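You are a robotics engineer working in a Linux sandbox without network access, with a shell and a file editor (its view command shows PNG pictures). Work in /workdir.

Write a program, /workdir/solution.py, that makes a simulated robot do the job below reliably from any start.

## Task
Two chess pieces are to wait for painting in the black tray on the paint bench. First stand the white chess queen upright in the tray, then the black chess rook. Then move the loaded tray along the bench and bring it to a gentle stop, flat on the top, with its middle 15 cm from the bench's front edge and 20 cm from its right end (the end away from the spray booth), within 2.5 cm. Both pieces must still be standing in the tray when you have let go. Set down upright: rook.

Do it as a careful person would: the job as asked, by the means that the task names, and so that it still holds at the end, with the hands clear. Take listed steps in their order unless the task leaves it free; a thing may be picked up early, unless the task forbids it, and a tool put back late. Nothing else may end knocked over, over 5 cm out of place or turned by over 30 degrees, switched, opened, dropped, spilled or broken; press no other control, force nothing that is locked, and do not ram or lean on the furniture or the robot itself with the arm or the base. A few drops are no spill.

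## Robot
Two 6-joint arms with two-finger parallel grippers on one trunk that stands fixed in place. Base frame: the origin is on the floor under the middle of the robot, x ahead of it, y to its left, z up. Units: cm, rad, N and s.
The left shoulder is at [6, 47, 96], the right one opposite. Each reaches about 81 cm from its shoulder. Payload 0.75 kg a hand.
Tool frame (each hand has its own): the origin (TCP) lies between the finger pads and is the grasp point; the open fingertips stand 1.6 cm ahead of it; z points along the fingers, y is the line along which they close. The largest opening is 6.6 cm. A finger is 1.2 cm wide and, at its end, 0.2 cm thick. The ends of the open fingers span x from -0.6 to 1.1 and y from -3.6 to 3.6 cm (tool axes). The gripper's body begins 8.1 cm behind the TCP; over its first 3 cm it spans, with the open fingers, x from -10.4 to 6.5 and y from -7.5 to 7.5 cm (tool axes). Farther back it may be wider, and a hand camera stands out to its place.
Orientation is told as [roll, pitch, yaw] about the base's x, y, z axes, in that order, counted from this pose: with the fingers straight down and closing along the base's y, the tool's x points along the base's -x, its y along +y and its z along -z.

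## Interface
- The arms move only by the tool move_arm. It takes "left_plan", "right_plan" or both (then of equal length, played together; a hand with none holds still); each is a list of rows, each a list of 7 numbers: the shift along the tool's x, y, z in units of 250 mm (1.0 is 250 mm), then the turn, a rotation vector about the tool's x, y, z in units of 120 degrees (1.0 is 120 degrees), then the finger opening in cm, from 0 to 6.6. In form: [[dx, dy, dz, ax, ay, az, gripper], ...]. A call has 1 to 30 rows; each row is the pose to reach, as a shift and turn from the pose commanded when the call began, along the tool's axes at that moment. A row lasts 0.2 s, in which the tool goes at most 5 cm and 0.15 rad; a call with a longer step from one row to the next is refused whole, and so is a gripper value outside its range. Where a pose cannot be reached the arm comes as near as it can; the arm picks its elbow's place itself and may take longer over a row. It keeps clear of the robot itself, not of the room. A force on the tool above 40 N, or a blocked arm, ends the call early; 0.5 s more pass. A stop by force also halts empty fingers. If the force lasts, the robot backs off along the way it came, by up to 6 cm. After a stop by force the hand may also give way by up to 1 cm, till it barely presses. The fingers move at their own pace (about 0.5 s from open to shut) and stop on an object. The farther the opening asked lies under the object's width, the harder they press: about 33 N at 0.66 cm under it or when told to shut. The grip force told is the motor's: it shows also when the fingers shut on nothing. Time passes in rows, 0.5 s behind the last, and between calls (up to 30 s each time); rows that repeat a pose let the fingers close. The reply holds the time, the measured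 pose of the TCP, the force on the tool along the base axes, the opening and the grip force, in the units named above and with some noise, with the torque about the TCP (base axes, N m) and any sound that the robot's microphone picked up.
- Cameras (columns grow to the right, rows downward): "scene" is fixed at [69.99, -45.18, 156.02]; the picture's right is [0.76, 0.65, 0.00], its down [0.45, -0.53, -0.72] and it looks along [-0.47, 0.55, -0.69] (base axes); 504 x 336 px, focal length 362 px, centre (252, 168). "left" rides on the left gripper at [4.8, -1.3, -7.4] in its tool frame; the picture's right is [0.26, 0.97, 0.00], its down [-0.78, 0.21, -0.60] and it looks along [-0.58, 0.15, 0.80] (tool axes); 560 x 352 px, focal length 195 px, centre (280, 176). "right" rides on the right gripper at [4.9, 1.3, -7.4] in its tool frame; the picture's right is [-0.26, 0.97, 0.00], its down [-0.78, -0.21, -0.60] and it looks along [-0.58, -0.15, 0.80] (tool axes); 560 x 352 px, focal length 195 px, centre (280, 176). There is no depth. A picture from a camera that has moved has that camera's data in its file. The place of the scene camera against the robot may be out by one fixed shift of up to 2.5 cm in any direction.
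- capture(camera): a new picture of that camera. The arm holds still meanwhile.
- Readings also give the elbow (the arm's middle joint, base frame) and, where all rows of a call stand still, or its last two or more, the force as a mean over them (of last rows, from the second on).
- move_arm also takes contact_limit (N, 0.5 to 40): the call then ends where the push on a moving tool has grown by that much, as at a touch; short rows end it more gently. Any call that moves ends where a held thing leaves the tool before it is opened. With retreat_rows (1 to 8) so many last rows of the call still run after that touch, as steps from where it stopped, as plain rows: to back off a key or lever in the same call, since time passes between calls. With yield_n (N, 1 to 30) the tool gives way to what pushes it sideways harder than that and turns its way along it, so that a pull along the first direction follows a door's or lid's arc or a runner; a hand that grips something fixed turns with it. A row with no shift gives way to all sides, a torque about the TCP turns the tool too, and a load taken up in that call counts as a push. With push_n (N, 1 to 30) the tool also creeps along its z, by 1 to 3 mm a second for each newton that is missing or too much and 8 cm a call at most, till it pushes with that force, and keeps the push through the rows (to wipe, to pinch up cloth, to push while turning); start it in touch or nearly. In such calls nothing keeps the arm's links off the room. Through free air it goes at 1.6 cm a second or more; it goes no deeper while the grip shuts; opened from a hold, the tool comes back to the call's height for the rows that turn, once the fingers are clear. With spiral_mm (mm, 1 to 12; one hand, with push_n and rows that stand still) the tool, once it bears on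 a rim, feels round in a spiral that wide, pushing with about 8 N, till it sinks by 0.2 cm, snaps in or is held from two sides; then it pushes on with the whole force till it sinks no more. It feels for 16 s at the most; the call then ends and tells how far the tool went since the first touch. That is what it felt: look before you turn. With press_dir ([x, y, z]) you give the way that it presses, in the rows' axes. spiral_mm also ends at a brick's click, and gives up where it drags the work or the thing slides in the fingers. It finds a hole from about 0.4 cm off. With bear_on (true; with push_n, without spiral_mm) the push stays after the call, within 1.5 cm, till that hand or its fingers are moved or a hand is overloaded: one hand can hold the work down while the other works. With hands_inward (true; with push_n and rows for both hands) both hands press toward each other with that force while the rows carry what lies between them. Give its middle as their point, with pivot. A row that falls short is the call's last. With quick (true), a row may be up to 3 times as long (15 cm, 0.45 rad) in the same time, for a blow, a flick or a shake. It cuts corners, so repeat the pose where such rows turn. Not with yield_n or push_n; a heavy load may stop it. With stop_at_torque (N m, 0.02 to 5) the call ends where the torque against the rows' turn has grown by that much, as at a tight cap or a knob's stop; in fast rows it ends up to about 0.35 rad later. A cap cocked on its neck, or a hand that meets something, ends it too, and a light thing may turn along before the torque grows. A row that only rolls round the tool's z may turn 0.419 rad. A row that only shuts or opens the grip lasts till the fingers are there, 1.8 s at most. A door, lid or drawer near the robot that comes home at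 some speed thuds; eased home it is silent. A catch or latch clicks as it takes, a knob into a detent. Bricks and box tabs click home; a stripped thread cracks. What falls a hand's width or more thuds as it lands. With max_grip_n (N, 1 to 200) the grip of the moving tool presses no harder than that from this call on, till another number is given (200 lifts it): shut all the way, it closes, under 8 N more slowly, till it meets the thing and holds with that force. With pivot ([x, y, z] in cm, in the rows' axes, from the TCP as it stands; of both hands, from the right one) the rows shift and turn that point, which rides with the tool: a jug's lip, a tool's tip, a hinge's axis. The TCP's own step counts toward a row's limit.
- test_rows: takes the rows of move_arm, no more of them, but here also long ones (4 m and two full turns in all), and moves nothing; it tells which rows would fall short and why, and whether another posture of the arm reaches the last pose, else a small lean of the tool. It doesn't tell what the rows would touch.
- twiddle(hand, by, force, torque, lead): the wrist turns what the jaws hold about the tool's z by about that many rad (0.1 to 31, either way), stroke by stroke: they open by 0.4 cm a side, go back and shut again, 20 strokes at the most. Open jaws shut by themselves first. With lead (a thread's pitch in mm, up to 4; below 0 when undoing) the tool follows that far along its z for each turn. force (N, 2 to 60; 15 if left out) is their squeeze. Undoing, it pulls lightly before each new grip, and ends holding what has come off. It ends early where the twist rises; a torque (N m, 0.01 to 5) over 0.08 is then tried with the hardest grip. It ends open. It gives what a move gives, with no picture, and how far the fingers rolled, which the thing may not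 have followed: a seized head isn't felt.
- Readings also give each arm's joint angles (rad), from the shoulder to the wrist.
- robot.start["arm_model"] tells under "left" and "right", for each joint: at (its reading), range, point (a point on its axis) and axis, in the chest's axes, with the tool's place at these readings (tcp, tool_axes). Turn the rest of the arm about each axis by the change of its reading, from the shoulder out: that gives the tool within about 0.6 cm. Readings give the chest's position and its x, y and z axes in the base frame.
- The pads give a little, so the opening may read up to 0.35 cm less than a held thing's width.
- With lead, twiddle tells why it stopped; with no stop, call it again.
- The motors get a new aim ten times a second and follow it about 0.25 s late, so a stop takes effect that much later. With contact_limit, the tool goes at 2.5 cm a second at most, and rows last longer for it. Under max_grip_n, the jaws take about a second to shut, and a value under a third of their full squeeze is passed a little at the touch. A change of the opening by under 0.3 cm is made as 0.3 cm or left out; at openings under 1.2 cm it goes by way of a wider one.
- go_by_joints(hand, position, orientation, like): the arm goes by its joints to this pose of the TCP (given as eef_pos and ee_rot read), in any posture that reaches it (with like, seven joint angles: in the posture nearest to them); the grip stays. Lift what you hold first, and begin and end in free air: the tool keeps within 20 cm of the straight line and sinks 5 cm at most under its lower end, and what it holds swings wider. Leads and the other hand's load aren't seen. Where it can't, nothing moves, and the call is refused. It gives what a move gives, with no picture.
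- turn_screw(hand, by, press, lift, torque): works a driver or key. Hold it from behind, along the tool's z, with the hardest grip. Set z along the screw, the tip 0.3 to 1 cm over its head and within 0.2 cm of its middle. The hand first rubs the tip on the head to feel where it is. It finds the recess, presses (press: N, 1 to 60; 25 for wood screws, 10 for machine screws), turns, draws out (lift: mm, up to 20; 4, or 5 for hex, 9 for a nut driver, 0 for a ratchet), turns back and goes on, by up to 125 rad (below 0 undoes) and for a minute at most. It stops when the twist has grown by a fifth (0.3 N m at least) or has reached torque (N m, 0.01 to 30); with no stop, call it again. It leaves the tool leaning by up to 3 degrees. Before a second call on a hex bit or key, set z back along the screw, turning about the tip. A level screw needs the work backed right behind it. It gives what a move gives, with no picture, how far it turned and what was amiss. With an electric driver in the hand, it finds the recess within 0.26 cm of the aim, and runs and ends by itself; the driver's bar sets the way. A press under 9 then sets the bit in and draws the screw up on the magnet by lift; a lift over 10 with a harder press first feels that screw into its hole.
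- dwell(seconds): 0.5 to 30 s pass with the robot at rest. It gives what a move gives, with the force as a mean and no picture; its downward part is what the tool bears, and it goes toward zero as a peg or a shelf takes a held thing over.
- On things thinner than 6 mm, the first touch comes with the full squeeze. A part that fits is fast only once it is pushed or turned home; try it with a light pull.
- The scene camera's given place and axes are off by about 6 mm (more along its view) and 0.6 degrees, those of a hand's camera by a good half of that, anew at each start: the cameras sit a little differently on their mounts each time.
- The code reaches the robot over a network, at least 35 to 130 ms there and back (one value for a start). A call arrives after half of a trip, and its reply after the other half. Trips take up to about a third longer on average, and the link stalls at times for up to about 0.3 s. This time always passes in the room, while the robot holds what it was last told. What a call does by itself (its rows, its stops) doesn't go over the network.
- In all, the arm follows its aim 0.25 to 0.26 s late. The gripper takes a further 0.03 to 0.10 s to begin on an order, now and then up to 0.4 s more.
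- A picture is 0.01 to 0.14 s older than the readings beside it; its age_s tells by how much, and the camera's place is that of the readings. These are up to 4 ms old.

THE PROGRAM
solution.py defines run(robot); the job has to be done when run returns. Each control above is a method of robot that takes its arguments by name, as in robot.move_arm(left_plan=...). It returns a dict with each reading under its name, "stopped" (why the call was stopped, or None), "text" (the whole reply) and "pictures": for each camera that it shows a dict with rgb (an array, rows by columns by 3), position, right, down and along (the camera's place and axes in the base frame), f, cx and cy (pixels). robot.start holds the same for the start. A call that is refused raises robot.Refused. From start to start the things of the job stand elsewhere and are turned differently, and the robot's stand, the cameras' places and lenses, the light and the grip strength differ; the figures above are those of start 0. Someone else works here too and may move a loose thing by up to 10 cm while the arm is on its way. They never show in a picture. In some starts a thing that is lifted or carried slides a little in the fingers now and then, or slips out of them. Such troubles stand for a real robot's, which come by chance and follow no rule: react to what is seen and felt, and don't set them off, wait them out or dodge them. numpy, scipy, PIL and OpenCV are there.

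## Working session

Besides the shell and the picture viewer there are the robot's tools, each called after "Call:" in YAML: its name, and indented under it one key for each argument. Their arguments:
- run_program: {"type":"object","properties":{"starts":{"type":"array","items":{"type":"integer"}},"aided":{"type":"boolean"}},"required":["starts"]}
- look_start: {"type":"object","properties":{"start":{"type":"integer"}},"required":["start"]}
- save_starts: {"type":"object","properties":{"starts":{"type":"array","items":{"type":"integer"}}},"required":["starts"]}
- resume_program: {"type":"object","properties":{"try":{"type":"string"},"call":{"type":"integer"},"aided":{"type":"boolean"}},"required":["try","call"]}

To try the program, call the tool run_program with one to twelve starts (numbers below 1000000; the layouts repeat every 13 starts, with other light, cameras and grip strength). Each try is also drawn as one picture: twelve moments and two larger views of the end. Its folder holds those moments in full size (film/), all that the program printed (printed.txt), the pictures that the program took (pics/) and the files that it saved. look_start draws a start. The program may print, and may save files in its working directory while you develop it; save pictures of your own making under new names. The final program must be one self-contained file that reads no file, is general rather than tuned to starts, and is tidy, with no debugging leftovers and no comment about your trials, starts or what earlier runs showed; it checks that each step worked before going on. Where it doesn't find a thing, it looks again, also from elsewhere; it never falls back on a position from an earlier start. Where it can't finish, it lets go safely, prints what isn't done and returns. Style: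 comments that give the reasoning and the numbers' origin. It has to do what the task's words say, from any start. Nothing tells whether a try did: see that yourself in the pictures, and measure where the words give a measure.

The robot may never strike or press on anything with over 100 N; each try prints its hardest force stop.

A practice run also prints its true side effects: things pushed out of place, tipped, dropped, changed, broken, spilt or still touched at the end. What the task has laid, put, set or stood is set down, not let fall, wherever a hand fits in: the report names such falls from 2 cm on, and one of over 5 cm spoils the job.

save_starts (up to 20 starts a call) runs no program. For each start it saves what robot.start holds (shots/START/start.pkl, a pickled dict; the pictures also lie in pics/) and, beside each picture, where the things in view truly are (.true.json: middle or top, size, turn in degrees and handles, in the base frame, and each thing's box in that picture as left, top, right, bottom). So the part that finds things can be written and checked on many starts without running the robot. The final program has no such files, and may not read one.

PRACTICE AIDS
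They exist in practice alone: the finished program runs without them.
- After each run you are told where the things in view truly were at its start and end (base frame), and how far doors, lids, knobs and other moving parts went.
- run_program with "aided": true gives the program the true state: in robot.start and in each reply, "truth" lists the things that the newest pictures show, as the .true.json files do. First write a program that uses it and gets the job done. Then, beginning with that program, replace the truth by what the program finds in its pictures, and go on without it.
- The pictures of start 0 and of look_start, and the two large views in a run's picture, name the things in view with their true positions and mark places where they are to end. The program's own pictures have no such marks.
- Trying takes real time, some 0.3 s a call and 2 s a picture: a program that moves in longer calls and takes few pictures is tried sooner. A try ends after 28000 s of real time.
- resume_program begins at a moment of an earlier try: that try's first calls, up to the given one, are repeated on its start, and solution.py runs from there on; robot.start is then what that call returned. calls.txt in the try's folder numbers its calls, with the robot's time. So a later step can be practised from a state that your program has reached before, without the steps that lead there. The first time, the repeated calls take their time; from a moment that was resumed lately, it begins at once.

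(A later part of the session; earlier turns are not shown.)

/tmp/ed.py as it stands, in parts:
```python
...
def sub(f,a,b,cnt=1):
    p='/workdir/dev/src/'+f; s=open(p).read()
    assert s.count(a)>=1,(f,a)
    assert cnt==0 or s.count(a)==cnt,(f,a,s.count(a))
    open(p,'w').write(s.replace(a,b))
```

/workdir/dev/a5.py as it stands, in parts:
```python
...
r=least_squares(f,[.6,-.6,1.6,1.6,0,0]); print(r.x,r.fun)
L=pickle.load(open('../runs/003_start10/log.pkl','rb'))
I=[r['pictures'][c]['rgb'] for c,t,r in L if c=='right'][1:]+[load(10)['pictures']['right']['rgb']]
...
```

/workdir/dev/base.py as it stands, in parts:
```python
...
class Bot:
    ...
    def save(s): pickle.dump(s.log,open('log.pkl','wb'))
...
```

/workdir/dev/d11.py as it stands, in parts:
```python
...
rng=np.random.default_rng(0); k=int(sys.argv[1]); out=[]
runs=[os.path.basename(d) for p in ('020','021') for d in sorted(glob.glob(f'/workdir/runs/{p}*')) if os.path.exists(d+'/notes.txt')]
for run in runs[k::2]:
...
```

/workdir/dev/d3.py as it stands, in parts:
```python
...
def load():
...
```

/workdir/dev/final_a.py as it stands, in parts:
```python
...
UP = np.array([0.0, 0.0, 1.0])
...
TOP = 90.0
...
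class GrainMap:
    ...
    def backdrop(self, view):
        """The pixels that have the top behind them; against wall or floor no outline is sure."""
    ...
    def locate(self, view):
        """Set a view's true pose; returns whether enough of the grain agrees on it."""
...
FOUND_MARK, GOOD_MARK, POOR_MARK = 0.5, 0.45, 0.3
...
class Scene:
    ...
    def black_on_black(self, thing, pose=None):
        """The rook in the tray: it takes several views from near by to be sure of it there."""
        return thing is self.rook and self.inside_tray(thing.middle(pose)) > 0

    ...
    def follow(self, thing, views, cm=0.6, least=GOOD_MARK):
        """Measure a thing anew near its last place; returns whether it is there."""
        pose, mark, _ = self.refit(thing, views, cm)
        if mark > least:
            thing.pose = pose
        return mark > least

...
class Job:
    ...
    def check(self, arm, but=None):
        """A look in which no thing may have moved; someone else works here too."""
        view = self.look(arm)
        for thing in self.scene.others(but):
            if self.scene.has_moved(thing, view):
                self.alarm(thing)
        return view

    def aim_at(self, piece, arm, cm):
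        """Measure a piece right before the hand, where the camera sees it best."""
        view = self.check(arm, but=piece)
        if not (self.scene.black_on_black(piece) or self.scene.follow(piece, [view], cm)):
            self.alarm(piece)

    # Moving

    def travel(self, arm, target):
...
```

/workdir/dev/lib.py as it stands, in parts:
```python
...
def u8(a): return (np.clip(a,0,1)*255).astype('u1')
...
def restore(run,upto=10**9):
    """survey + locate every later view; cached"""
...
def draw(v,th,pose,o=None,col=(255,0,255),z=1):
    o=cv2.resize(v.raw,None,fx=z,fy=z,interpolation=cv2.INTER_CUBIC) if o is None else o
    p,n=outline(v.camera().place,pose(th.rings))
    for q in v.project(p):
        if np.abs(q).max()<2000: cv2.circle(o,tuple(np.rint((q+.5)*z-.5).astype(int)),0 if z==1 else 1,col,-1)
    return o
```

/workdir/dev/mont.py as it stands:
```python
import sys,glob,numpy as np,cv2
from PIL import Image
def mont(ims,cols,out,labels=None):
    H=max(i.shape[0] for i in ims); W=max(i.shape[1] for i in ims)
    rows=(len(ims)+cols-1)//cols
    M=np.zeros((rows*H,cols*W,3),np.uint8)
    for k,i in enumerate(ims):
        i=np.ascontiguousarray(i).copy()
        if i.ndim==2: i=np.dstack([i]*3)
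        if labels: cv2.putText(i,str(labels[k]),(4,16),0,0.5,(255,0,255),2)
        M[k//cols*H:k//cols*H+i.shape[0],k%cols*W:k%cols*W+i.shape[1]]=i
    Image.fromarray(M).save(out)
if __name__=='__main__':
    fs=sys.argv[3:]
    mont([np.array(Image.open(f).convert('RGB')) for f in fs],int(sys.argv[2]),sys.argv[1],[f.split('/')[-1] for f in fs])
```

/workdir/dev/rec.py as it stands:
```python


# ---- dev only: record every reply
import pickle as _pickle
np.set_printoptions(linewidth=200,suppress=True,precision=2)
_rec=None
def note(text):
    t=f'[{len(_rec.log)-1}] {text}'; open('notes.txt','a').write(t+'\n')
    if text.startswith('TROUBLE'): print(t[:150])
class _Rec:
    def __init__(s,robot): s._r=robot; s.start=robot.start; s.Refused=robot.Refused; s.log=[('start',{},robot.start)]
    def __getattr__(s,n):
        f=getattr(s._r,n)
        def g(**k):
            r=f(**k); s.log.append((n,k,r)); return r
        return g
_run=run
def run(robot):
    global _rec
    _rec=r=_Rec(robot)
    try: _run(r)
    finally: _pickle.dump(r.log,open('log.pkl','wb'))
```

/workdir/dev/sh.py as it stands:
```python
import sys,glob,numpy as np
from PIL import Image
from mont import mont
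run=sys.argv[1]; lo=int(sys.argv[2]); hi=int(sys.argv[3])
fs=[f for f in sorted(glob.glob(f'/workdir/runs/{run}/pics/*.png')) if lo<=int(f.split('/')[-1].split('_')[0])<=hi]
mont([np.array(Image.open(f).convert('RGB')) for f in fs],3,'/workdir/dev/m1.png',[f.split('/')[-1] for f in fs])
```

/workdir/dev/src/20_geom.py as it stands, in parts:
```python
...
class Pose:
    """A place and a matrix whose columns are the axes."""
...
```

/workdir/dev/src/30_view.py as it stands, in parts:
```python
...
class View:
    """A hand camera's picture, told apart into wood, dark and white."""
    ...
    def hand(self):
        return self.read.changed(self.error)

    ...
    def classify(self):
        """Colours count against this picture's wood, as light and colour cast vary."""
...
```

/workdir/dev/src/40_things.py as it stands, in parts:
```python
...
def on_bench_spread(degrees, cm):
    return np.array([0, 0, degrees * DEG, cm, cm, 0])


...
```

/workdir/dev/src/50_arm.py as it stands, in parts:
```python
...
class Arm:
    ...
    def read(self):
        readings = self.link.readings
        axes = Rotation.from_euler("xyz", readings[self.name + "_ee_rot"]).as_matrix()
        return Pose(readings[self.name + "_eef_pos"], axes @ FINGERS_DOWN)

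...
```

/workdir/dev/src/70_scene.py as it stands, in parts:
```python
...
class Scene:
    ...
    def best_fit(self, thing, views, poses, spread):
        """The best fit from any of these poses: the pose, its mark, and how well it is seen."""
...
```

View /workdir/dev/m1.png

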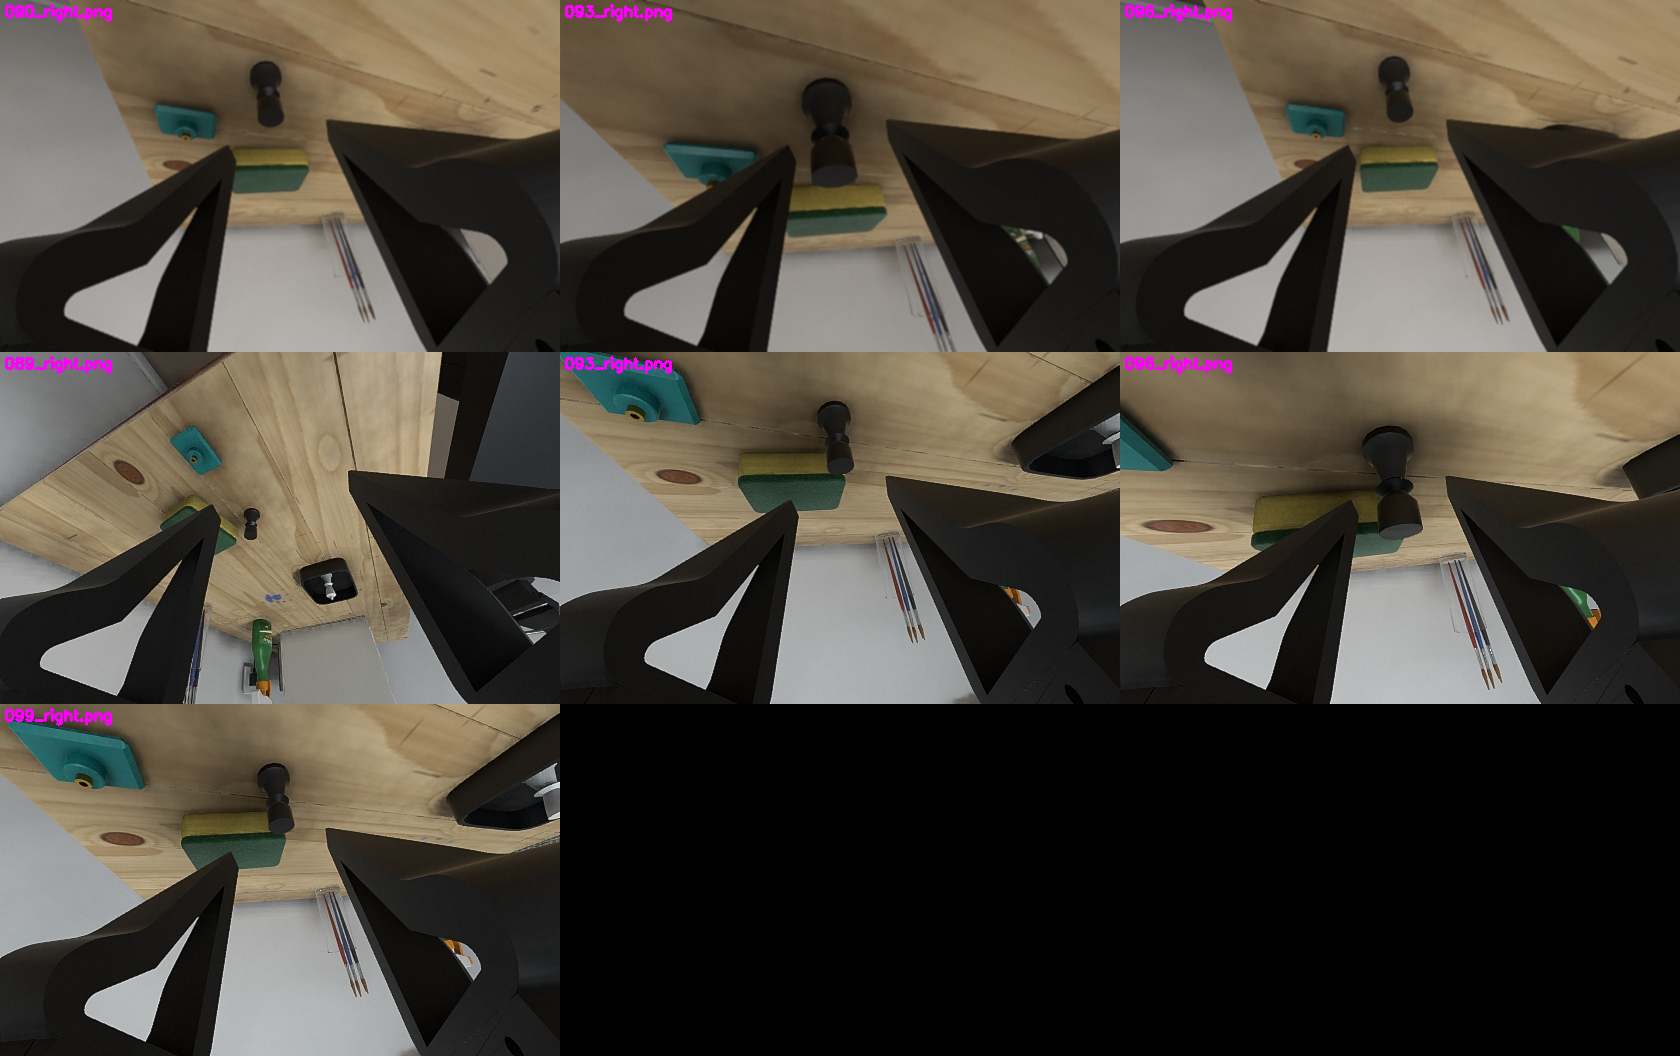

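```bash
cd /workdir/dev; python mk.py dev
```

```text
1669 lines
```

Call:
run_program:
  starts: [206,209]
  aided: true

```text
start 206: the program ran to its end; ended at 269 s after 119 calls; force stops 0; side effects: none; picture: runs/025_start206/film.png
truly, at the start (base frame, cm): printed queen middle [40.1, -2.9, 92.9], turned -21.0 degrees; vat top [57.1, 13.7, 90.4], turned 90.0 degrees; printed rook middle [45.7, -5.7, 92.3], turned 76.0 degrees; resin vat middle [57.1, 13.7, 91.5], turned 90.0 degrees; paint bench front top top [43.5, 12.5, 90.0], turned -90.0 degrees; printed mount middle [56.1, -19.5, 91.0], turned 90.0 degrees; sponge middle [62.0, -10.0, 91.6]; paint bench second drawer middle [50.0, 7.3, 76.8], slid to 0.0 (shut 0.0, open 36.0)
truly, at the end (base frame, cm): printed queen middle [46.7, -8.0, 93.3], turned 13.0 degrees; vat top [44.8, -5.1, 90.4], turned 94.0 degrees; printed rook middle [45.9, -1.7, 92.7], turned 102.0 degrees; resin vat middle [44.8, -5.1, 91.5], turned 94.0 degrees; paint bench front top top [43.5, 12.5, 90.0], turned -90.0 degrees; printed mount middle [56.1, -19.5, 91.0], turned 90.0 degrees
truly, parts that move: paint bench second drawer slides from 0 (shut) to 360 (open) mm: 0 at the start, 0 to 0 on the way, 0 at the end; spray cleaner trigger turns from 0 (shut) to 20 (open) degrees: -0 at the start, -0 to -0 on the way, -0 at the end
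Done.

start 209: the program ran to its end; ended at 323 s after 143 calls; force stops 0; side effects: none; picture: runs/025_start209/film.png
truly, at the start (base frame, cm): printed queen middle [53.9, 1.7, 92.9], turned 86.0 degrees; vat top [48.9, 18.6, 90.4], turned 90.0 degrees; printed rook middle [49.7, -12.8, 92.3], turned 139.0 degrees; resin vat middle [48.9, 18.6, 91.5], turned 90.0 degrees; paint bench front top top [43.5, 12.5, 90.0], turned -90.0 degrees; printed mount middle [55.0, -19.5, 91.0], turned 90.0 degrees; sponge middle [62.0, -10.0, 91.6]; paint bench second drawer middle [50.0, 7.3, 76.8], slid to 0.0 (shut 0.0, open 36.0)
truly, at the end (base frame, cm): printed queen middle [44.8, -7.3, 93.3], turned 101.0 degrees; vat top [44.4, -4.8, 90.4], turned 89.0 degrees; printed rook middle [44.7, -1.8, 92.7], turned 160.0 degrees; resin vat middle [44.4, -4.8, 91.5], turned 89.0 degrees; paint bench front top top [43.5, 12.5, 90.0], turned -90.0 degrees; printed mount middle [55.0, -19.5, 91.0], turned 90.0 degrees
truly, parts that move: paint bench second drawer slides from 0 (shut) to 360 (open) mm: 0 at the start, 0 to 0 on the way, 0 at the end; spray cleaner trigger turns from 0 (shut) to 20 (open) degrees: -0 at the start, -0 to -0 on the way, -0 at the end
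Setback: the rook is not where it was.
Done.
```

```bash
cd /workdir/dev; cp final_a.py ../solution.py; python ev2.py 025; grep -h -E "follow rook.*shown (1.00|0\.)|trouble" ../runs/025*/notes.txt | cut -c1-100; echo; echo "all single-view follow marks under 0.5:"; grep -E "follow (rook|queen).* 0\.[0-4][0-9] shown (1.00|0\.)" ../runs/0{19,20,21,22,23}*/notes.txt | sed 's#../runs/##; s#/notes.txt##' | awk '{print $1,$3,$(NF-2)}' | tr '\n' ';'
```

```text
025_start206 120 
025_start209 144 [49]  rook [ 49.7 -12.8  92.3]->[52.6 -7.3 92.3] hand 8 t123.7; [50]  rook [52.6 -7.3 92.3]->[53.  -6.6 92.3] hand 11 t125.1
[52] follow rook [-0.03  0.02] 0.78 shown 1.00
[54] follow rook [-0.03  0.04] 0.79 shown 0.84
[51] follow rook [ 1.29 -1.98] 0.02 shown 1.00
[51] trouble Trouble('the rook is not where it was')
[74] follow rook [-0.09 -0.04] 0.70 shown 1.00
[76] follow rook [ 0.01 -0.05] 0.61 shown 1.00
[99] follow rook [-0.01  0.02] 0.75 shown 1.00
[104] follow rook [-0.06  0.01] 0.72 shown 1.00

all single-view follow marks under 0.5:
019_start38:[76] rook 0.02;019_start46:[74] rook 0.02;020_start100:[52] rook 0.00;020_start101:[51] rook 0.00;020_start102:[49] rook 0.00;020_start108:[74] rook 0.03;021_start111:[52] rook 0.11;021_start115:[74] rook 0.06;021_start121:[76] rook 0.45;021_start121:[78] rook 0.41;021_start121:[103] rook 0.47;021_start121:[106] rook 0.41;022_start123:[49] rook 0.00;022_start130:[52] rook 0.11;022_start130:[80] rook 0.49;022_start133:[50] rook 0.00;022_start134:[103] rook 0.02;
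```

```bash
cd /workdir/dev; cat lib.py | cut -c1-220; cat ../runs/024_start206/pics/093_right.json | tr -d ' \n' | cut -c1-500
```

```text
import glob,pickle,sys,types,time,json
sys.path.insert(0,'/workdir/dev')
for _f in sorted(glob.glob('/workdir/dev/src/*.py')): exec(compile(open(_f).read(),_f,'exec'))
from mont import mont
np.set_printoptions(linewidth=200,suppress=True,precision=2)
def log(run): return pickle.load(open(f'/workdir/runs/{run}/log.pkl','rb'))
class Fake:
    class Refused(Exception): pass
    def __init__(s,L): s.start=L[0][2]
def replay(run):
    """yield (link, arms, list of (index, view)) of a logged run"""
    L=log(run); link=Link(Fake(L)); arms={n:Arm(link,n) for n in ('left','right')}; V=[]
    for i,(n,k,r) in enumerate(L):
        if 'left_width' in r: link.readings=r
        for c,p in (r.get('pictures') or {}).items():
            if c in arms:
                v=View(p,arms[c]); v.index=i; v.raw=p['rgb']; v.truth={t['name']:t for t in r.get('truth',[])}; V.append(v)
    return L,link,arms,V
def u8(a): return (np.clip(a,0,1)*255).astype('u1')
note=print
def restore(run,upto=10**9):
    """survey + locate every later view; cached"""
    import os
    L,link,arms,V=replay(run); V=[v for v in V if 0<v.index<=upto]; S=V[:2*len(SURVEY)]
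    for a in arms.values(): calibrate_mount(a,[v for v in S if v.arm is a])
    for v in V: v.classify()
    sc=Scene(list(arms.values())); f=f'/tmp/rest_{run}_{upto}.pkl'
    if os.path.exists(f):
        E,sc.corner=pickle.load(open(f,'rb')); sc.corner=Pose(*sc.corner); sc.map.on_top=sc.inside_edges(GRID)>0.75
        for v,e in zip(V,E): v.error=e
        for v in S: sc.map.add(v)
    else:
        sc.chart(S[:4],S[4:]); last={v.arm:v.error for v in S[::-1]}
        for v in V[len(S):]:
            v.error=last[v.arm]; sc.map.locate(v); last[v.arm]=v.error
        pickle.dump(([v.error for v in V],(sc.corner.place,sc.corner.axes)),open(f,'wb'))
    for v in V: v.backdrop=sc.map.backdrop(v)
    return L,sc,{v.index:v for v in V},S
def draw(v,th,pose,o=None,col=(255,0,255),z=1):
    o=cv2.resize(v.raw,None,fx=z,fy=z,interpolation=cv2.INTER_CUBIC) if o is None else o
    p,n=outline(v.camera().place,pose(th.rings))
    for q in v.project(p):
        if np.abs(q).max()<2000: cv2.circle(o,tuple(np.rint((q+.5)*z-.5).astype(int)),0 if z==1 else 1,col,-1)
    return o
{"position":[43.15,-16.85,99.07],"right":[-0.2631,0.9463,0.1879],"down":[0.5514,-0.0123,0.8342],"along":[0.7917,0.323,-0.5185],"f":195.0,"cx":280.0,"cy":176.0,"age_s":0.048}
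```

```bash
cd /workdir/dev; cat > f2.py <<'E'
import sys,io,contextlib
exec(open('lib.py').read())
from PIL import Image
note=lambda t:None
out=[]
for st,idx in ((206,(90,93)),(209,(93,96))):
    L,sc,V,S=restore(f'025_start{st}',25); arm=S[4].arm; err=S[4].error
    for i in idx:
        p=json.load(open(f'/workdir/runs/024_start{st}/pics/{i:03d}_right.json')); p['rgb']=np.array(Image.open(f'/workdir/runs/024_start{st}/pics/{i:03d}_right.png').convert('RGB'))
        arm.link.readings={**arm.link.readings,'right_width':4.6}; arm.error=err
        v=View(p,arm); v.raw=p['rgb']; v.classify(); ok=sc.map.locate(v); err=v.error; v.backdrop=sc.map.backdrop(v)
        h=v.hand(); spot=h(UP*(7 if i==idx[0] else 0)); spot[2]=TOP
        pose,mark,shown=sc.best_fit(sc.rook,[v],[Pose(spot)],on_bench_spread(0,1.0))
        print(st,i,ok,pose.place,round(mark,2),round(shown,2))
        out+=[draw(v,sc.rook,pose)[20:260,160:400],np.dstack([u8(v.cues['dark'])]*3)[20:260,160:400]]
mont(out,4,'m1.png',['']*8)
E
python f2.py
```

```text
206 90 True [ 49.6  -13.85  90.  ] 0.52 1.0
206 93 True [ 49.51 -13.88  90.  ] 0.4 1.0
209 93 True [54.22 -8.   90.  ] 0.49 1.0
209 96 True [54.17 -7.86 90.  ] 0.44 1.0
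```

View /workdir/dev/m1.png

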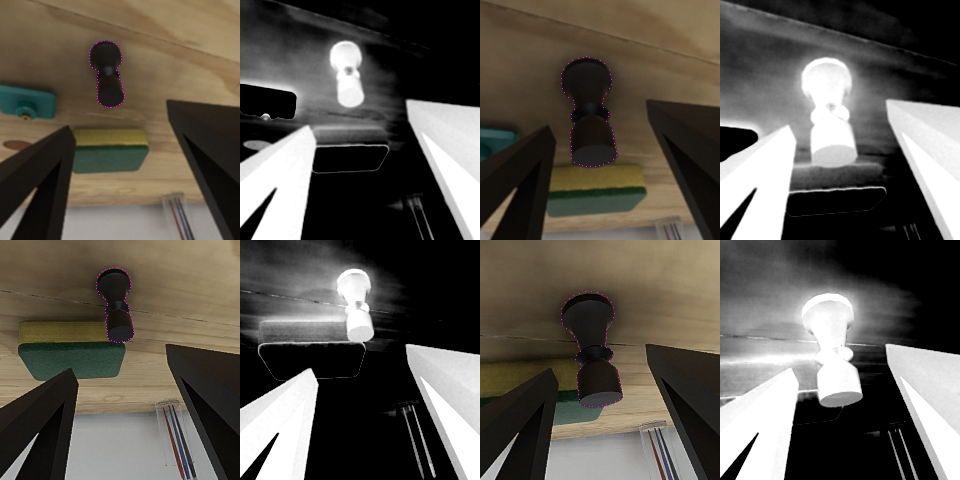

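```bash
cd /workdir/dev; python - <<'E'
exec(open('/tmp/ed.py').read())
sub('80_job.py','''        """Measure a piece right before the hand, where the camera sees it best."""
        view = self.check(arm, but=piece)
        if not (self.scene.black_on_black(piece) or self.scene.follow(piece, [view], cm)):
''','''        """Measure a piece right before the hand, where the camera sees it best.

        The hand's shadow halves the contrast with the wood there, so a lower mark will do.
        """
        scene, view = self.scene, self.check(arm, but=piece)
        if not (scene.black_on_black(piece) or scene.follow(piece, [view], cm, POOR_MARK)):
''')
E
python mk.py final; diff final_a.py ../solution.py; cp ../solution.py final_b.py
```

```text
1633 lines
1422,1424c1422,1427
<         """Measure a piece right before the hand, where the camera sees it best."""
<         view = self.check(arm, but=piece)
<         if not (self.scene.black_on_black(piece) or self.scene.follow(piece, [view], cm)):
---
>         """Measure a piece right before the hand, where the camera sees it best.
> 
>         The hand's shadow halves the contrast with the wood there, so a lower mark will do.
>         """
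>         scene, view = self.scene, self.check(arm, but=piece)
>         if not (scene.black_on_black(piece) or scene.follow(piece, [view], cm, POOR_MARK)):
```

Call:
run_program:
  starts: [300,301,302,303,304,305,306,307,308,309,310,311]

```text
start 300: the program ran to its end; ended at 660 s after 303 calls; force stops 0; side effects: none; picture: runs/026_start300/film.png
truly, at the start (base frame, cm): printed queen middle [53.9, 1.7, 92.9], turned 86.0 degrees; vat top [48.9, 18.6, 90.4], turned 90.0 degrees; printed rook middle [49.7, -12.8, 92.3], turned 139.0 degrees; resin vat middle [48.9, 18.6, 91.5], turned 90.0 degrees; paint bench front top top [43.5, 12.5, 90.0], turned -90.0 degrees; printed mount middle [55.0, -19.5, 91.0], turned 90.0 degrees; sponge middle [62.0, -10.0, 91.6]; paint bench second drawer middle [50.0, 7.3, 76.8], slid to 0.0 (shut 0.0, open 36.0)
truly, at the end (base frame, cm): printed queen middle [44.8, -7.4, 93.3], turned 100.0 degrees; vat top [44.5, -5.0, 90.4], turned 88.0 degrees; printed rook middle [44.9, -1.8, 92.7], turned -79.0 degrees; resin vat middle [44.5, -5.0, 91.5], turned 88.0 degrees; paint bench front top top [43.5, 12.5, 90.0], turned -90.0 degrees; printed mount middle [55.0, -19.5, 91.0], turned 90.0 degrees
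truly, parts that move: paint bench second drawer slides from 0 (shut) to 360 (open) mm: 0 at the start, 0 to 0 on the way, 0 at the end; spray cleaner trigger turns from 0 (shut) to 20 (open) degrees: -0 at the start, -0 to -0 on the way, -0 at the end
Setback: the rook is not where it was.
Setback: the left arm was stopped: stopped in row 7 (left hand): the held thing left the tool; the commanded pose is now the measured one.
Setback: the right arm was stopped: stopped in row 24 (right hand): the arm was blocked; the commanded pose is now the measured one.
Setback: the left arm was stopped: stopped in row 6 (left hand): the held thing left the tool; the commanded pose is now the measured one.
Setback: the right arm was stopped: stopped in row 23 (right hand): the arm was blocked; the commanded pose is now the measured one.
Done.

start 301: the program ran to its end; ended at 235 s after 99 calls; force stops 0; side effects: none; picture: runs/026_start301/film.png
truly, at the start (base frame, cm): printed queen middle [33.5, -6.6, 92.9], turned -172.0 degrees; vat top [34.5, 23.3, 90.4], turned 90.0 degrees; printed rook middle [36.8, -13.1, 92.3], turned -138.0 degrees; resin vat middle [34.5, 23.3, 91.5], turned 90.0 degrees; paint bench front top top [38.5, 7.5, 90.0], turned -90.0 degrees; printed mount middle [48.3, -24.5, 91.0], turned 90.0 degrees; sponge middle [57.0, -15.0, 91.6]; paint bench second drawer middle [45.0, 2.3, 76.8], slid to 0.0 (shut 0.0, open 36.0)
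truly, at the end (base frame, cm): printed queen middle [38.3, -12.2, 93.3], turned -164.0 degrees; vat top [39.1, -9.8, 90.4], turned 87.0 degrees; printed rook middle [39.3, -6.7, 92.7], turned -140.0 degrees; resin vat middle [39.1, -9.8, 91.5], turned 87.0 degrees; paint bench front top top [38.5, 7.5, 90.0], turned -90.0 degrees; printed mount middle [48.3, -24.5, 91.0], turned 90.0 degrees; sponge middle [57.0, -15.0, 91.6]
truly, parts that move: paint bench second drawer slides from 0 (shut) to 360 (open) mm: 0 at the start, 0 to 0 on the way, 0 at the end; spray cleaner trigger turns from 0 (shut) to 20 (open) degrees: -0 at the start, -0 to -0 on the way, -0 at the end; paint bench first drawer slides from 0 (shut) to 360 (open) mm: 0 at the start, 0 to 0 on the way, 0 at the end
Done.

start 302: the program ran to its end; ended at 210 s after 96 calls; force stops 0; side effects: none; picture: runs/026_start302/film.png
truly, at the start (base frame, cm): printed queen middle [41.1, -1.9, 92.9], turned -42.0 degrees; vat top [48.2, 10.3, 90.4], turned 90.0 degrees; printed rook middle [41.6, -8.3, 92.3], turned -168.0 degrees; resin vat middle [48.2, 10.3, 91.5], turned 90.0 degrees; paint bench front top top [43.5, 12.5, 90.0], turned -90.0 degrees; printed mount middle [55.0, -19.5, 91.0], turned 90.0 degrees; sponge middle [62.0, -10.0, 91.6]; paint bench second drawer middle [50.0, 7.3, 76.8], slid to 0.0 (shut 0.0, open 36.0)
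truly, at the end (base frame, cm): printed queen middle [45.1, -7.2, 93.3], turned -27.0 degrees; vat top [44.8, -4.6, 90.4], turned 90.0 degrees; printed rook middle [45.2, -1.9, 92.7], turned 177.0 degrees; resin vat middle [44.8, -4.6, 91.5], turned 90.0 degrees; paint bench front top top [43.5, 12.5, 90.0], turned -90.0 degrees; printed mount middle [55.0, -19.5, 91.0], turned 90.0 degrees
truly, parts that move: paint bench second drawer slides from 0 (shut) to 360 (open) mm: 0 at the start, 0 to 0 on the way, 0 at the end; spray cleaner trigger turns from 0 (shut) to 20 (open) degrees: -0 at the start, -0 to -0 on the way, -0 at the end
Done.

start 303: the program ran to its end; ended at 387 s after 177 calls; force stops 0; side effects: none; picture: runs/026_start303/film.png
truly, at the start (base frame, cm): printed queen middle [50.4, -11.2, 92.9], turned 128.0 degrees; vat top [49.6, 12.4, 90.4], turned 90.0 degrees; printed rook middle [63.0, -6.3, 92.3], turned 163.0 degrees; resin vat middle [49.6, 12.4, 91.5], turned 90.0 degrees; paint bench front top top [48.5, 7.5, 90.0], turned -90.0 degrees
truly, at the end (base frame, cm): printed queen middle [48.6, -11.8, 93.3], turned 127.0 degrees; vat top [49.1, -9.3, 90.4], turned 84.0 degrees; printed rook middle [49.4, -6.3, 92.7], turned 134.0 degrees; resin vat middle [49.1, -9.3, 91.5], turned 84.0 degrees; paint bench front top top [48.5, 7.5, 90.0], turned -90.0 degrees; printed mount middle [60.2, -24.5, 91.0], turned 90.0 degrees
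truly, parts that move: paint bench second drawer slides from 0 (shut) to 360 (open) mm: 0 at the start, 0 to 0 on the way, 0 at the end; spray booth power switch turns from -11 (shut) to 11 (open) degrees: -11 at the start, -11 to -11 on the way, -11 at the end; spray cleaner trigger turns from 0 (shut) to 20 (open) degrees: -0 at the start, -0 to -0 on the way, -0 at the end
Setback: the rook is not where it was.
Done.

start 304: the program ran to its end; ended at 222 s after 94 calls; force stops 0; side effects: none; picture: runs/026_start304/film.png
truly, at the start (base frame, cm): printed queen middle [48.4, 9.4, 92.9], turned -46.0 degrees; vat top [38.4, 18.6, 90.4], turned 90.0 degrees; printed rook middle [41.8, 1.8, 92.3], turned 151.0 degrees; resin vat middle [38.4, 18.6, 91.5], turned 90.0 degrees; paint bench front top top [38.5, 17.5, 90.0], turned -90.0 degrees; printed mount middle [52.4, -14.5, 91.0], turned 90.0 degrees; sponge middle [57.0, -5.0, 91.6]; paint bench second drawer middle [45.0, 12.3, 76.8], slid to 0.0 (shut 0.0, open 36.0)
truly, at the end (base frame, cm): printed queen middle [39.5, -2.9, 93.3], turned -50.0 degrees; vat top [39.4, -0.1, 90.4], turned 88.0 degrees; printed rook middle [39.4, 2.7, 92.7], turned 149.0 degrees; resin vat middle [39.4, -0.1, 91.5], turned 88.0 degrees; paint bench front top top [38.5, 17.5, 90.0], turned -90.0 degrees; printed mount middle [52.4, -14.5, 91.0], turned 90.0 degrees
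truly, parts that move: paint bench second drawer slides from 0 (shut) to 360 (open) mm: 0 at the start, 0 to 0 on the way, 0 at the end; spray cleaner trigger turns from 0 (shut) to 20 (open) degrees: -0 at the start, -0 to -0 on the way, -0 at the end
Done.

start 305: the program ran to its end; ended at 218 s after 95 calls; force stops 0; side effects: none; picture: runs/026_start305/film.png
truly, at the start (base frame, cm): printed queen middle [46.5, 1.0, 92.9], turned -115.0 degrees; vat top [35.9, 32.6, 90.4], turned 90.0 degrees; printed rook middle [41.6, 0.7, 92.3], turned 82.0 degrees; resin vat middle [35.9, 32.6, 91.5], turned 90.0 degrees; paint bench front top top [38.5, 17.5, 90.0], turned -90.0 degrees; printed mount middle [50.5, -14.5, 91.0], turned 90.0 degrees; sponge middle [57.0, -5.0, 91.6]; paint bench second drawer middle [45.0, 12.3, 76.8], slid to 0.0 (shut 0.0, open 36.0)
truly, at the end (base frame, cm): printed queen middle [38.7, -1.8, 93.3], turned -136.0 degrees; vat top [38.8, 0.6, 90.4], turned 86.0 degrees; printed rook middle [39.2, 3.9, 92.7], turned 96.0 degrees; resin vat middle [38.8, 0.6, 91.5], turned 86.0 degrees; paint bench front top top [38.5, 17.5, 90.0], turned -90.0 degrees; printed mount middle [50.5, -14.5, 91.0], turned 90.0 degrees
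truly, parts that move: paint bench second drawer slides from 0 (shut) to 360 (open) mm: 0 at the start, 0 to 0 on the way, 0 at the end; spray cleaner trigger turns from 0 (shut) to 20 (open) degrees: -0 at the start, -0 to -0 on the way, -0 at the end
Done.

start 306: the program ran to its end; ended at 271 s after 119 calls; force stops 0; side effects: none; picture: runs/026_start306/film.png
truly, at the start (base frame, cm): printed queen middle [51.1, 6.6, 92.9], turned 75.0 degrees; vat top [39.9, 34.1, 90.4], turned 90.0 degrees; printed rook middle [43.7, -16.0, 92.3], turned 48.0 degrees; resin vat middle [39.9, 34.1, 91.5], turned 90.0 degrees; paint bench front top top [38.5, 17.5, 90.0], turned -90.0 degrees; printed mount middle [50.3, -14.5, 91.0], turned 90.0 degrees; sponge middle [57.0, -5.0, 91.6]; paint bench second drawer middle [45.0, 12.3, 76.8], slid to 0.0 (shut 0.0, open 36.0)
truly, at the end (base frame, cm): printed queen middle [38.9, -2.1, 93.3], turned 86.0 degrees; vat top [39.1, 0.0, 90.4], turned 90.0 degrees; printed rook middle [39.1, 3.3, 92.7], turned 67.0 degrees; resin vat middle [39.1, 0.0, 91.5], turned 90.0 degrees; paint bench front top top [38.5, 17.5, 90.0], turned -90.0 degrees; printed mount middle [50.3, -14.5, 91.0], turned 90.0 degrees
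truly, parts that move: paint bench second drawer slides from 0 (shut) to 360 (open) mm: 0 at the start, 0 to 0 on the way, 0 at the end; spray cleaner trigger turns from 0 (shut) to 20 (open) degrees: -0 at the start, -0 to -0 on the way, -0 at the end
Done.

start 307: the program ran to its end; ended at 962 s after 456 calls; force stops 0; side effects: chess piece tipped; picture: runs/026_start307/film.png
truly, at the start (base frame, cm): printed queen middle [37.2, -3.0, 92.9], turned 117.0 degrees; vat top [55.4, 13.9, 90.4], turned 90.0 degrees; printed rook middle [35.9, 1.8, 92.3], turned 132.0 degrees; resin vat middle [55.4, 13.9, 91.5], turned 90.0 degrees; paint bench front top top [48.5, 12.5, 90.0], turned -90.0 degrees; printed mount middle [48.7, -19.5, 91.0], turned 90.0 degrees; sponge middle [67.0, -10.0, 91.6]; paint bench second drawer middle [55.0, 7.3, 76.8], slid to 0.0 (shut 0.0, open 36.0)
truly, at the end (base frame, cm): printed queen middle [55.4, 11.4, 93.3], turned 147.0 degrees; vat top [55.4, 13.9, 90.4], turned 90.0 degrees; printed rook middle [41.8, 6.9, 90.9], turned -131.0 degrees; resin vat middle [55.4, 13.9, 91.5], turned 90.0 degrees; paint bench front top top [48.5, 12.5, 90.0], turned -90.0 degrees; printed mount middle [48.7, -19.5, 91.0], turned 90.0 degrees
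truly, parts that move: paint bench second drawer slides from 0 (shut) to 360 (open) mm: 0 at the start, 0 to 0 on the way, 0 at the end; spray cleaner trigger turns from 0 (shut) to 20 (open) degrees: -0 at the start, -0 to -0 on the way, -0 at the end
Setback: the left arm was stopped: stopped in row 6 (left hand): the held thing left the tool; the commanded pose is now the measured one.
Setback: the left arm was stopped: stopped in row 6 (left hand): the held thing left the tool; the commanded pose is now the measured one.
Setback: the left arm was stopped: stopped in row 6 (left hand): the held thing left the tool; the commanded pose is now the measured one.
Setback: the left arm was stopped: stopped in row 6 (left hand): the held thing left the tool; the commanded pose is now the measured one.
Not done: stand the rook in the tray.
Not done: move the tray to its place.

start 308: the program ran to its end; ended at 213 s after 94 calls; force stops 0; side effects: none; picture: runs/026_start308/film.png
truly, at the start (base frame, cm): printed queen middle [42.6, -2.3, 92.9], turned -33.0 degrees; vat top [35.2, 17.2, 90.4], turned 90.0 degrees; printed rook middle [36.5, -6.7, 92.3], turned -69.0 degrees; resin vat middle [35.2, 17.2, 91.5], turned 90.0 degrees; paint bench front top top [38.5, 12.5, 90.0], turned -90.0 degrees; printed mount middle [48.3, -19.5, 91.0], turned 90.0 degrees; sponge middle [57.0, -10.0, 91.6]; paint bench second drawer middle [45.0, 7.3, 76.8], slid to 0.0 (shut 0.0, open 36.0)
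truly, at the end (base frame, cm): printed queen middle [39.0, -7.8, 93.3], turned -22.0 degrees; vat top [39.5, -5.4, 90.4], turned 89.0 degrees; printed rook middle [39.4, -2.3, 92.7], turned -69.0 degrees; resin vat middle [39.5, -5.4, 91.5], turned 89.0 degrees; paint bench front top top [38.5, 12.5, 90.0], turned -90.0 degrees; printed mount middle [48.3, -19.5, 91.0], turned 90.0 degrees
truly, parts that move: paint bench second drawer slides from 0 (shut) to 360 (open) mm: 0 at the start, 0 to 0 on the way, 0 at the end; spray cleaner trigger turns from 0 (shut) to 20 (open) degrees: -0 at the start, -0 to -0 on the way, -0 at the end
Done.

start 309: the program ran to its end; ended at 220 s after 95 calls; force stops 0; side effects: none; picture: runs/026_start309/film.png
truly, at the start (base frame, cm): printed queen middle [45.2, -3.1, 92.9], turned 69.0 degrees; vat top [50.8, 16.5, 90.4], turned 90.0 degrees; printed rook middle [52.6, 3.6, 92.3], turned -6.0 degrees; resin vat middle [50.8, 16.5, 91.5], turned 90.0 degrees; paint bench front top top [38.5, 12.5, 90.0], turned -90.0 degrees; printed mount middle [52.0, -19.5, 91.0], turned 90.0 degrees; sponge middle [57.0, -10.0, 91.6]; paint bench second drawer middle [45.0, 7.3, 76.8], slid to 0.0 (shut 0.0, open 36.0)
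truly, at the end (base frame, cm): printed queen middle [41.3, -8.0, 93.3], turned 69.0 degrees; vat top [40.2, -5.1, 90.4], turned 90.0 degrees; printed rook middle [40.8, -1.9, 92.7], turned -17.0 degrees; resin vat middle [40.2, -5.1, 91.5], turned 90.0 degrees; paint bench front top top [38.5, 12.5, 90.0], turned -90.0 degrees; printed mount middle [52.0, -19.5, 91.0], turned 90.0 degrees; spray booth power switch middle [54.9, 57.0, 120.9], turned to -11.0 degrees (shut -11.0, open 11.0)
truly, parts that move: paint bench second drawer slides from 0 (shut) to 360 (open) mm: 0 at the start, 0 to 0 on the way, 0 at the end; spray booth power switch turns from -11 (shut) to 11 (open) degrees: -11 at the start, -11 to -11 on the way, -11 at the end; spray cleaner trigger turns from 0 (shut) to 20 (open) degrees: -0 at the start, -0 to -0 on the way, -0 at the end
Done.

start 310: the program ran to its end; ended at 263 s after 114 calls; force stops 0; side effects: none; picture: runs/026_start310/film.png
truly, at the start (base frame, cm): printed queen middle [40.1, -2.9, 92.9], turned -21.0 degrees; vat top [57.1, 13.7, 90.4], turned 90.0 degrees; printed rook middle [45.7, -5.7, 92.3], turned 76.0 degrees; resin vat middle [57.1, 13.7, 91.5], turned 90.0 degrees; paint bench front top top [43.5, 12.5, 90.0], turned -90.0 degrees; printed mount middle [56.1, -19.5, 91.0], turned 90.0 degrees; sponge middle [62.0, -10.0, 91.6]; paint bench second drawer middle [50.0, 7.3, 76.8], slid to 0.0 (shut 0.0, open 36.0)
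truly, at the end (base frame, cm): printed queen middle [46.1, -7.2, 93.3], turned 18.0 degrees; vat top [44.7, -4.8, 90.4], turned 96.0 degrees; printed rook middle [45.1, -1.9, 92.7], turned 87.0 degrees; resin vat middle [44.7, -4.8, 91.5], turned 96.0 degrees; paint bench front top top [43.5, 12.5, 90.0], turned -90.0 degrees; printed mount middle [56.1, -19.5, 91.0], turned 90.0 degrees
truly, parts that move: paint bench second drawer slides from 0 (shut) to 360 (open) mm: 0 at the start, 0 to 0 on the way, 0 at the end; spray cleaner trigger turns from 0 (shut) to 20 (open) degrees: -0 at the start, -0 to -0 on the way, -0 at the end
Done.

start 311: the program ran to its end; ended at 266 s after 122 calls; force stops 0; side effects: none; picture: runs/026_start311/film.png
truly, at the start (base frame, cm): printed queen middle [57.7, 13.5, 92.9], turned 116.0 degrees; vat top [41.2, 20.6, 90.4], turned 90.0 degrees; printed rook middle [46.5, -15.7, 92.3], turned 3.0 degrees; resin vat middle [41.2, 20.6, 91.5], turned 90.0 degrees; paint bench front top top [43.5, 17.5, 90.0], turned -90.0 degrees; printed mount middle [56.1, -14.5, 91.0], turned 90.0 degrees; paint bench second drawer middle [50.0, 12.3, 76.8], slid to 0.0 (shut 0.0, open 36.0); sponge middle [62.0, -5.0, 91.6]
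truly, at the end (base frame, cm): printed queen middle [44.4, -3.5, 93.3], turned 100.0 degrees; vat top [44.7, -0.6, 90.4], turned 90.0 degrees; printed rook middle [44.4, 2.3, 92.7], turned 16.0 degrees; resin vat middle [44.7, -0.6, 91.5], turned 90.0 degrees; paint bench front top top [43.5, 17.5, 90.0], turned -90.0 degrees; printed mount middle [56.1, -14.5, 91.0], turned 90.0 degrees
truly, parts that move: paint bench second drawer slides from 0 (shut) to 360 (open) mm: 0 at the start, 0 to 0 on the way, 0 at the end; spray cleaner trigger turns from 0 (shut) to 20 (open) degrees: -0 at the start, -0 to -0 on the way, -0 at the end
Done.
```

View /workdir/runs/026_start307/film.png

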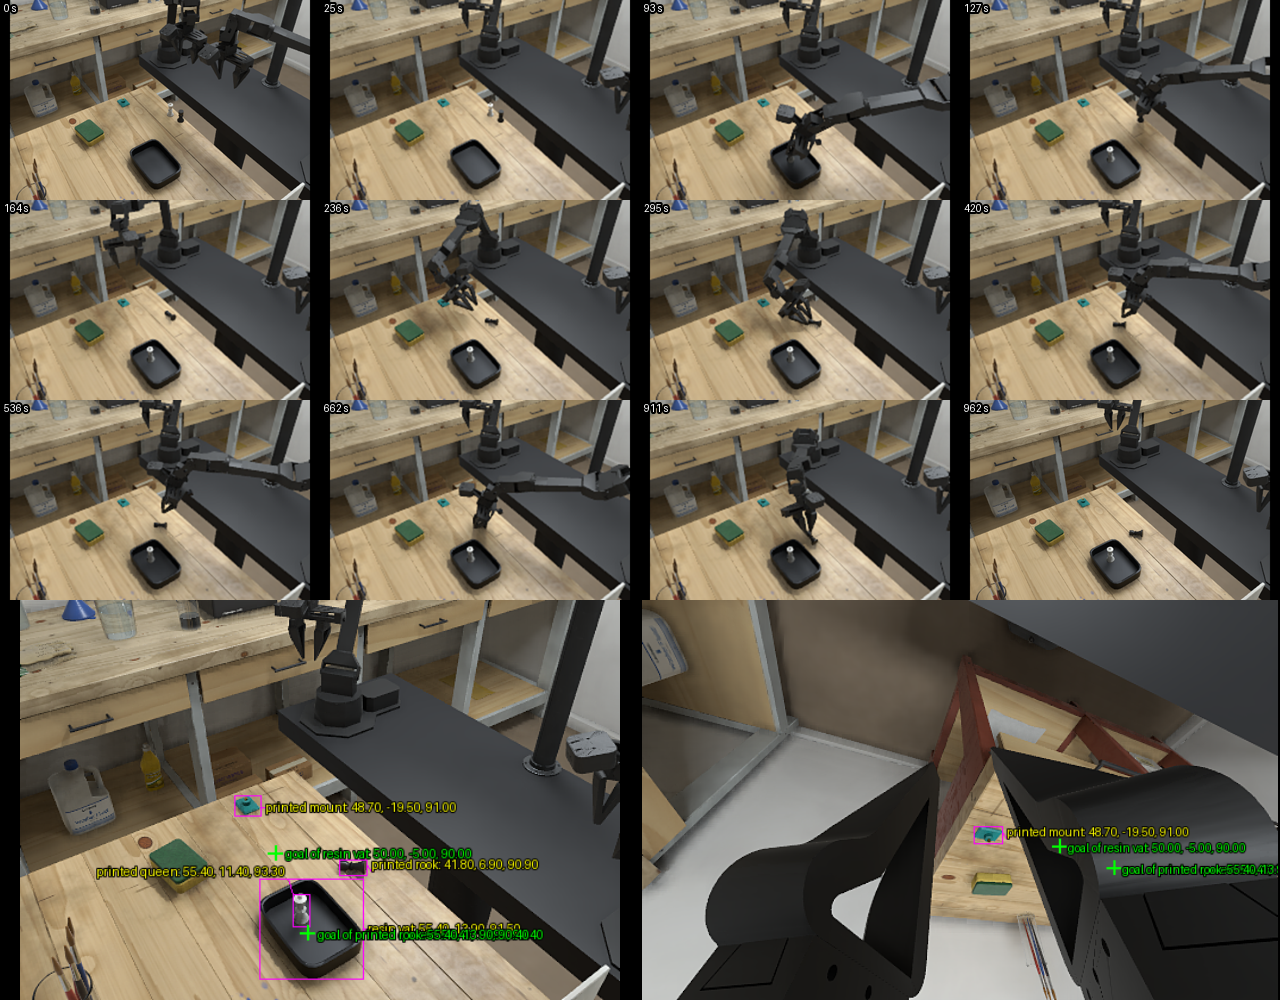

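```bash
cd /workdir/runs; cat 026_start307/printed.txt | cut -c1-100; python - <<'E'
import glob,json
for r in ('026_start307',):
    T={int(l.split()[0]):l.split()[1] for l in open(f'{r}/calls.txt') if l[0].isdigit()}
    C=[l.strip() for l in open(f'{r}/calls.txt')]
    print(len(C),C[0],C[-1]); print(' | '.join(C[44:66]))
    s=''
    for f in sorted(glob.glob(f'{r}/pics/*.json'))[14:]:
        p=json.load(open(f)); 
        if p['position'][2]<104: s+=f"{f.split('/')[-1][:5]}{[round(x) for x in p['position']]} "
    print(s.replace(', ',','))
E
```

```text
Setback: the left arm was stopped: stopped in row 6 (left hand): the held thing left the tool; the c
Setback: the left arm was stopped: stopped in row 6 (left hand): the held thing left the tool; the c
Setback: the left arm was stopped: stopped in row 6 (left hand): the held thing left the tool; the c
Setback: the left arm was stopped: stopped in row 6 (left hand): the held thing left the tool; the c
Not done: stand the rook in the tray.
Not done: move the tray to its place.
456 1 1.2 s move_arm 456 961.9 s move_arm
45 107.2 s capture | 46 112.0 s move_arm | 47 112.1 s capture | 48 119.3 s move_arm | 49 121.4 s move_arm | 50 121.5 s capture | 51 123.9 s move_arm | 52 124.0 s capture | 53 126.5 s move_arm | 54 128.8 s move_arm | 55 130.2 s move_arm | 56 131.2 s move_arm | 57 134.9 s move_arm | 58 136.3 s move_arm | 59 136.4 s capture | 60 139.4 s move_arm | 61 139.5 s capture | 62 142.6 s move_arm | 63 142.7 s capture | 64 147.2 s move_arm | 65 147.3 s capture | 66 151.6 s move_arm
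050_l[46,19,104] 065_l[31,7,99] 096_r[36,-18,98] 098_r[37,-13,94] 128_r[47,-14,98] 130_r[45,-10,94] 136_r[46,-8,101] 145_r[47,-10,104] 159_r[46,-13,98] 162_r[44,-8,94] 168_r[45,-7,101] 176_r[46,-8,104] 191_l[32,7,103] 194_l[34,6,97] 198_l[39,3,102] 205_l[37,6,103] 217_l[37,6,103] 221_l[39,3,97] 226_l[39,4,102] 233_l[36,6,103] 245_l[37,5,103] 247_l[39,4,97] 276_l[37,5,102] 278_l[38,4,97] 283_l[39,4,102] 289_l[36,6,103] 302_l[37,6,103] 304_l[39,4,97] 308_l[39,4,101] 314_l[36,5,103] 326_l[37,5,103] 328_l[39,3,97] 332_l[39,4,102] 339_l[36,6,103] 350_l[37,6,103] 353_l[39,4,97] 381_l[38,10,98] 384_l[40,6,94] 389_l[39,6,98] 397_l[36,10,98] 409_l[36,9,98] 411_l[39,5,94] 416_l[36,9,103] 438_r[49,-16,98] 441_r[49,-11,94] 449_r[49,-9,101] 458_r[49,-12,103] 470_r[39,-4,98] 473_r[41,0,93] 487_r[43,-3,101] 494_r[42,-5,104] 
```

```bash
cd /workdir/dev; python mk.py dev; python sh.py 026_start307 191 226; python - <<'E'
from PIL import Image
a=Image.open('/workdir/dev/m1.png'); print(a.size); a.resize((a.width*3//4,a.height*3//4)).save('/workdir/dev/m2.png')
E
```

```text
1672 lines
(1680, 1408)
```

Call:
run_program:
  starts: [307,300]
  aided: true

```text
start 307: the program ran to its end; ended at 199 s after 91 calls; force stops 0; side effects: none; picture: runs/027_start307/film.png
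truly, at the start (base frame, cm): printed queen middle [37.2, -3.0, 92.9], turned 117.0 degrees; vat top [55.4, 13.9, 90.4], turned 90.0 degrees; printed rook middle [35.9, 1.8, 92.3], turned 132.0 degrees; resin vat middle [55.4, 13.9, 91.5], turned 90.0 degrees; paint bench front top top [48.5, 12.5, 90.0], turned -90.0 degrees; printed mount middle [48.7, -19.5, 91.0], turned 90.0 degrees; sponge middle [67.0, -10.0, 91.6]; paint bench second drawer middle [55.0, 7.3, 76.8], slid to 0.0 (shut 0.0, open 36.0)
truly, at the end (base frame, cm): printed queen middle [50.1, -7.6, 93.3], turned 146.0 degrees; vat top [49.9, -4.9, 90.4], turned 89.0 degrees; printed rook middle [50.1, -2.3, 92.7], turned 148.0 degrees; resin vat middle [49.9, -4.9, 91.5], turned 89.0 degrees; paint bench front top top [48.5, 12.5, 90.0], turned -90.0 degrees; printed mount middle [48.7, -19.5, 91.0], turned 90.0 degrees
truly, parts that move: paint bench second drawer slides from 0 (shut) to 360 (open) mm: 0 at the start, 0 to 0 on the way, 0 at the end; spray cleaner trigger turns from 0 (shut) to 20 (open) degrees: -0 at the start, -0 to -0 on the way, -0 at the end
Done.

start 300: the program ran to its end; ended at 267 s after 121 calls; force stops 0; side effects: none; picture: runs/027_start300/film.png
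truly, at the start (base frame, cm): printed queen middle [53.9, 1.7, 92.9], turned 86.0 degrees; vat top [48.9, 18.6, 90.4], turned 90.0 degrees; printed rook middle [49.7, -12.8, 92.3], turned 139.0 degrees; resin vat middle [48.9, 18.6, 91.5], turned 90.0 degrees; paint bench front top top [43.5, 12.5, 90.0], turned -90.0 degrees; printed mount middle [55.0, -19.5, 91.0], turned 90.0 degrees; sponge middle [62.0, -10.0, 91.6]; paint bench second drawer middle [50.0, 7.3, 76.8], slid to 0.0 (shut 0.0, open 36.0)
truly, at the end (base frame, cm): printed queen middle [44.3, -7.5, 93.3], turned 98.0 degrees; vat top [44.3, -4.9, 90.4], turned 88.0 degrees; printed rook middle [44.6, -1.5, 92.7], turned 154.0 degrees; resin vat middle [44.3, -4.9, 91.5], turned 88.0 degrees; paint bench front top top [43.5, 12.5, 90.0], turned -90.0 degrees; printed mount middle [55.0, -19.5, 91.0], turned 90.0 degrees
truly, parts that move: paint bench second drawer slides from 0 (shut) to 360 (open) mm: 0 at the start, 0 to 0 on the way, 0 at the end; spray cleaner trigger turns from 0 (shut) to 20 (open) degrees: -0 at the start, -0 to -0 on the way, -0 at the end
Done.
```

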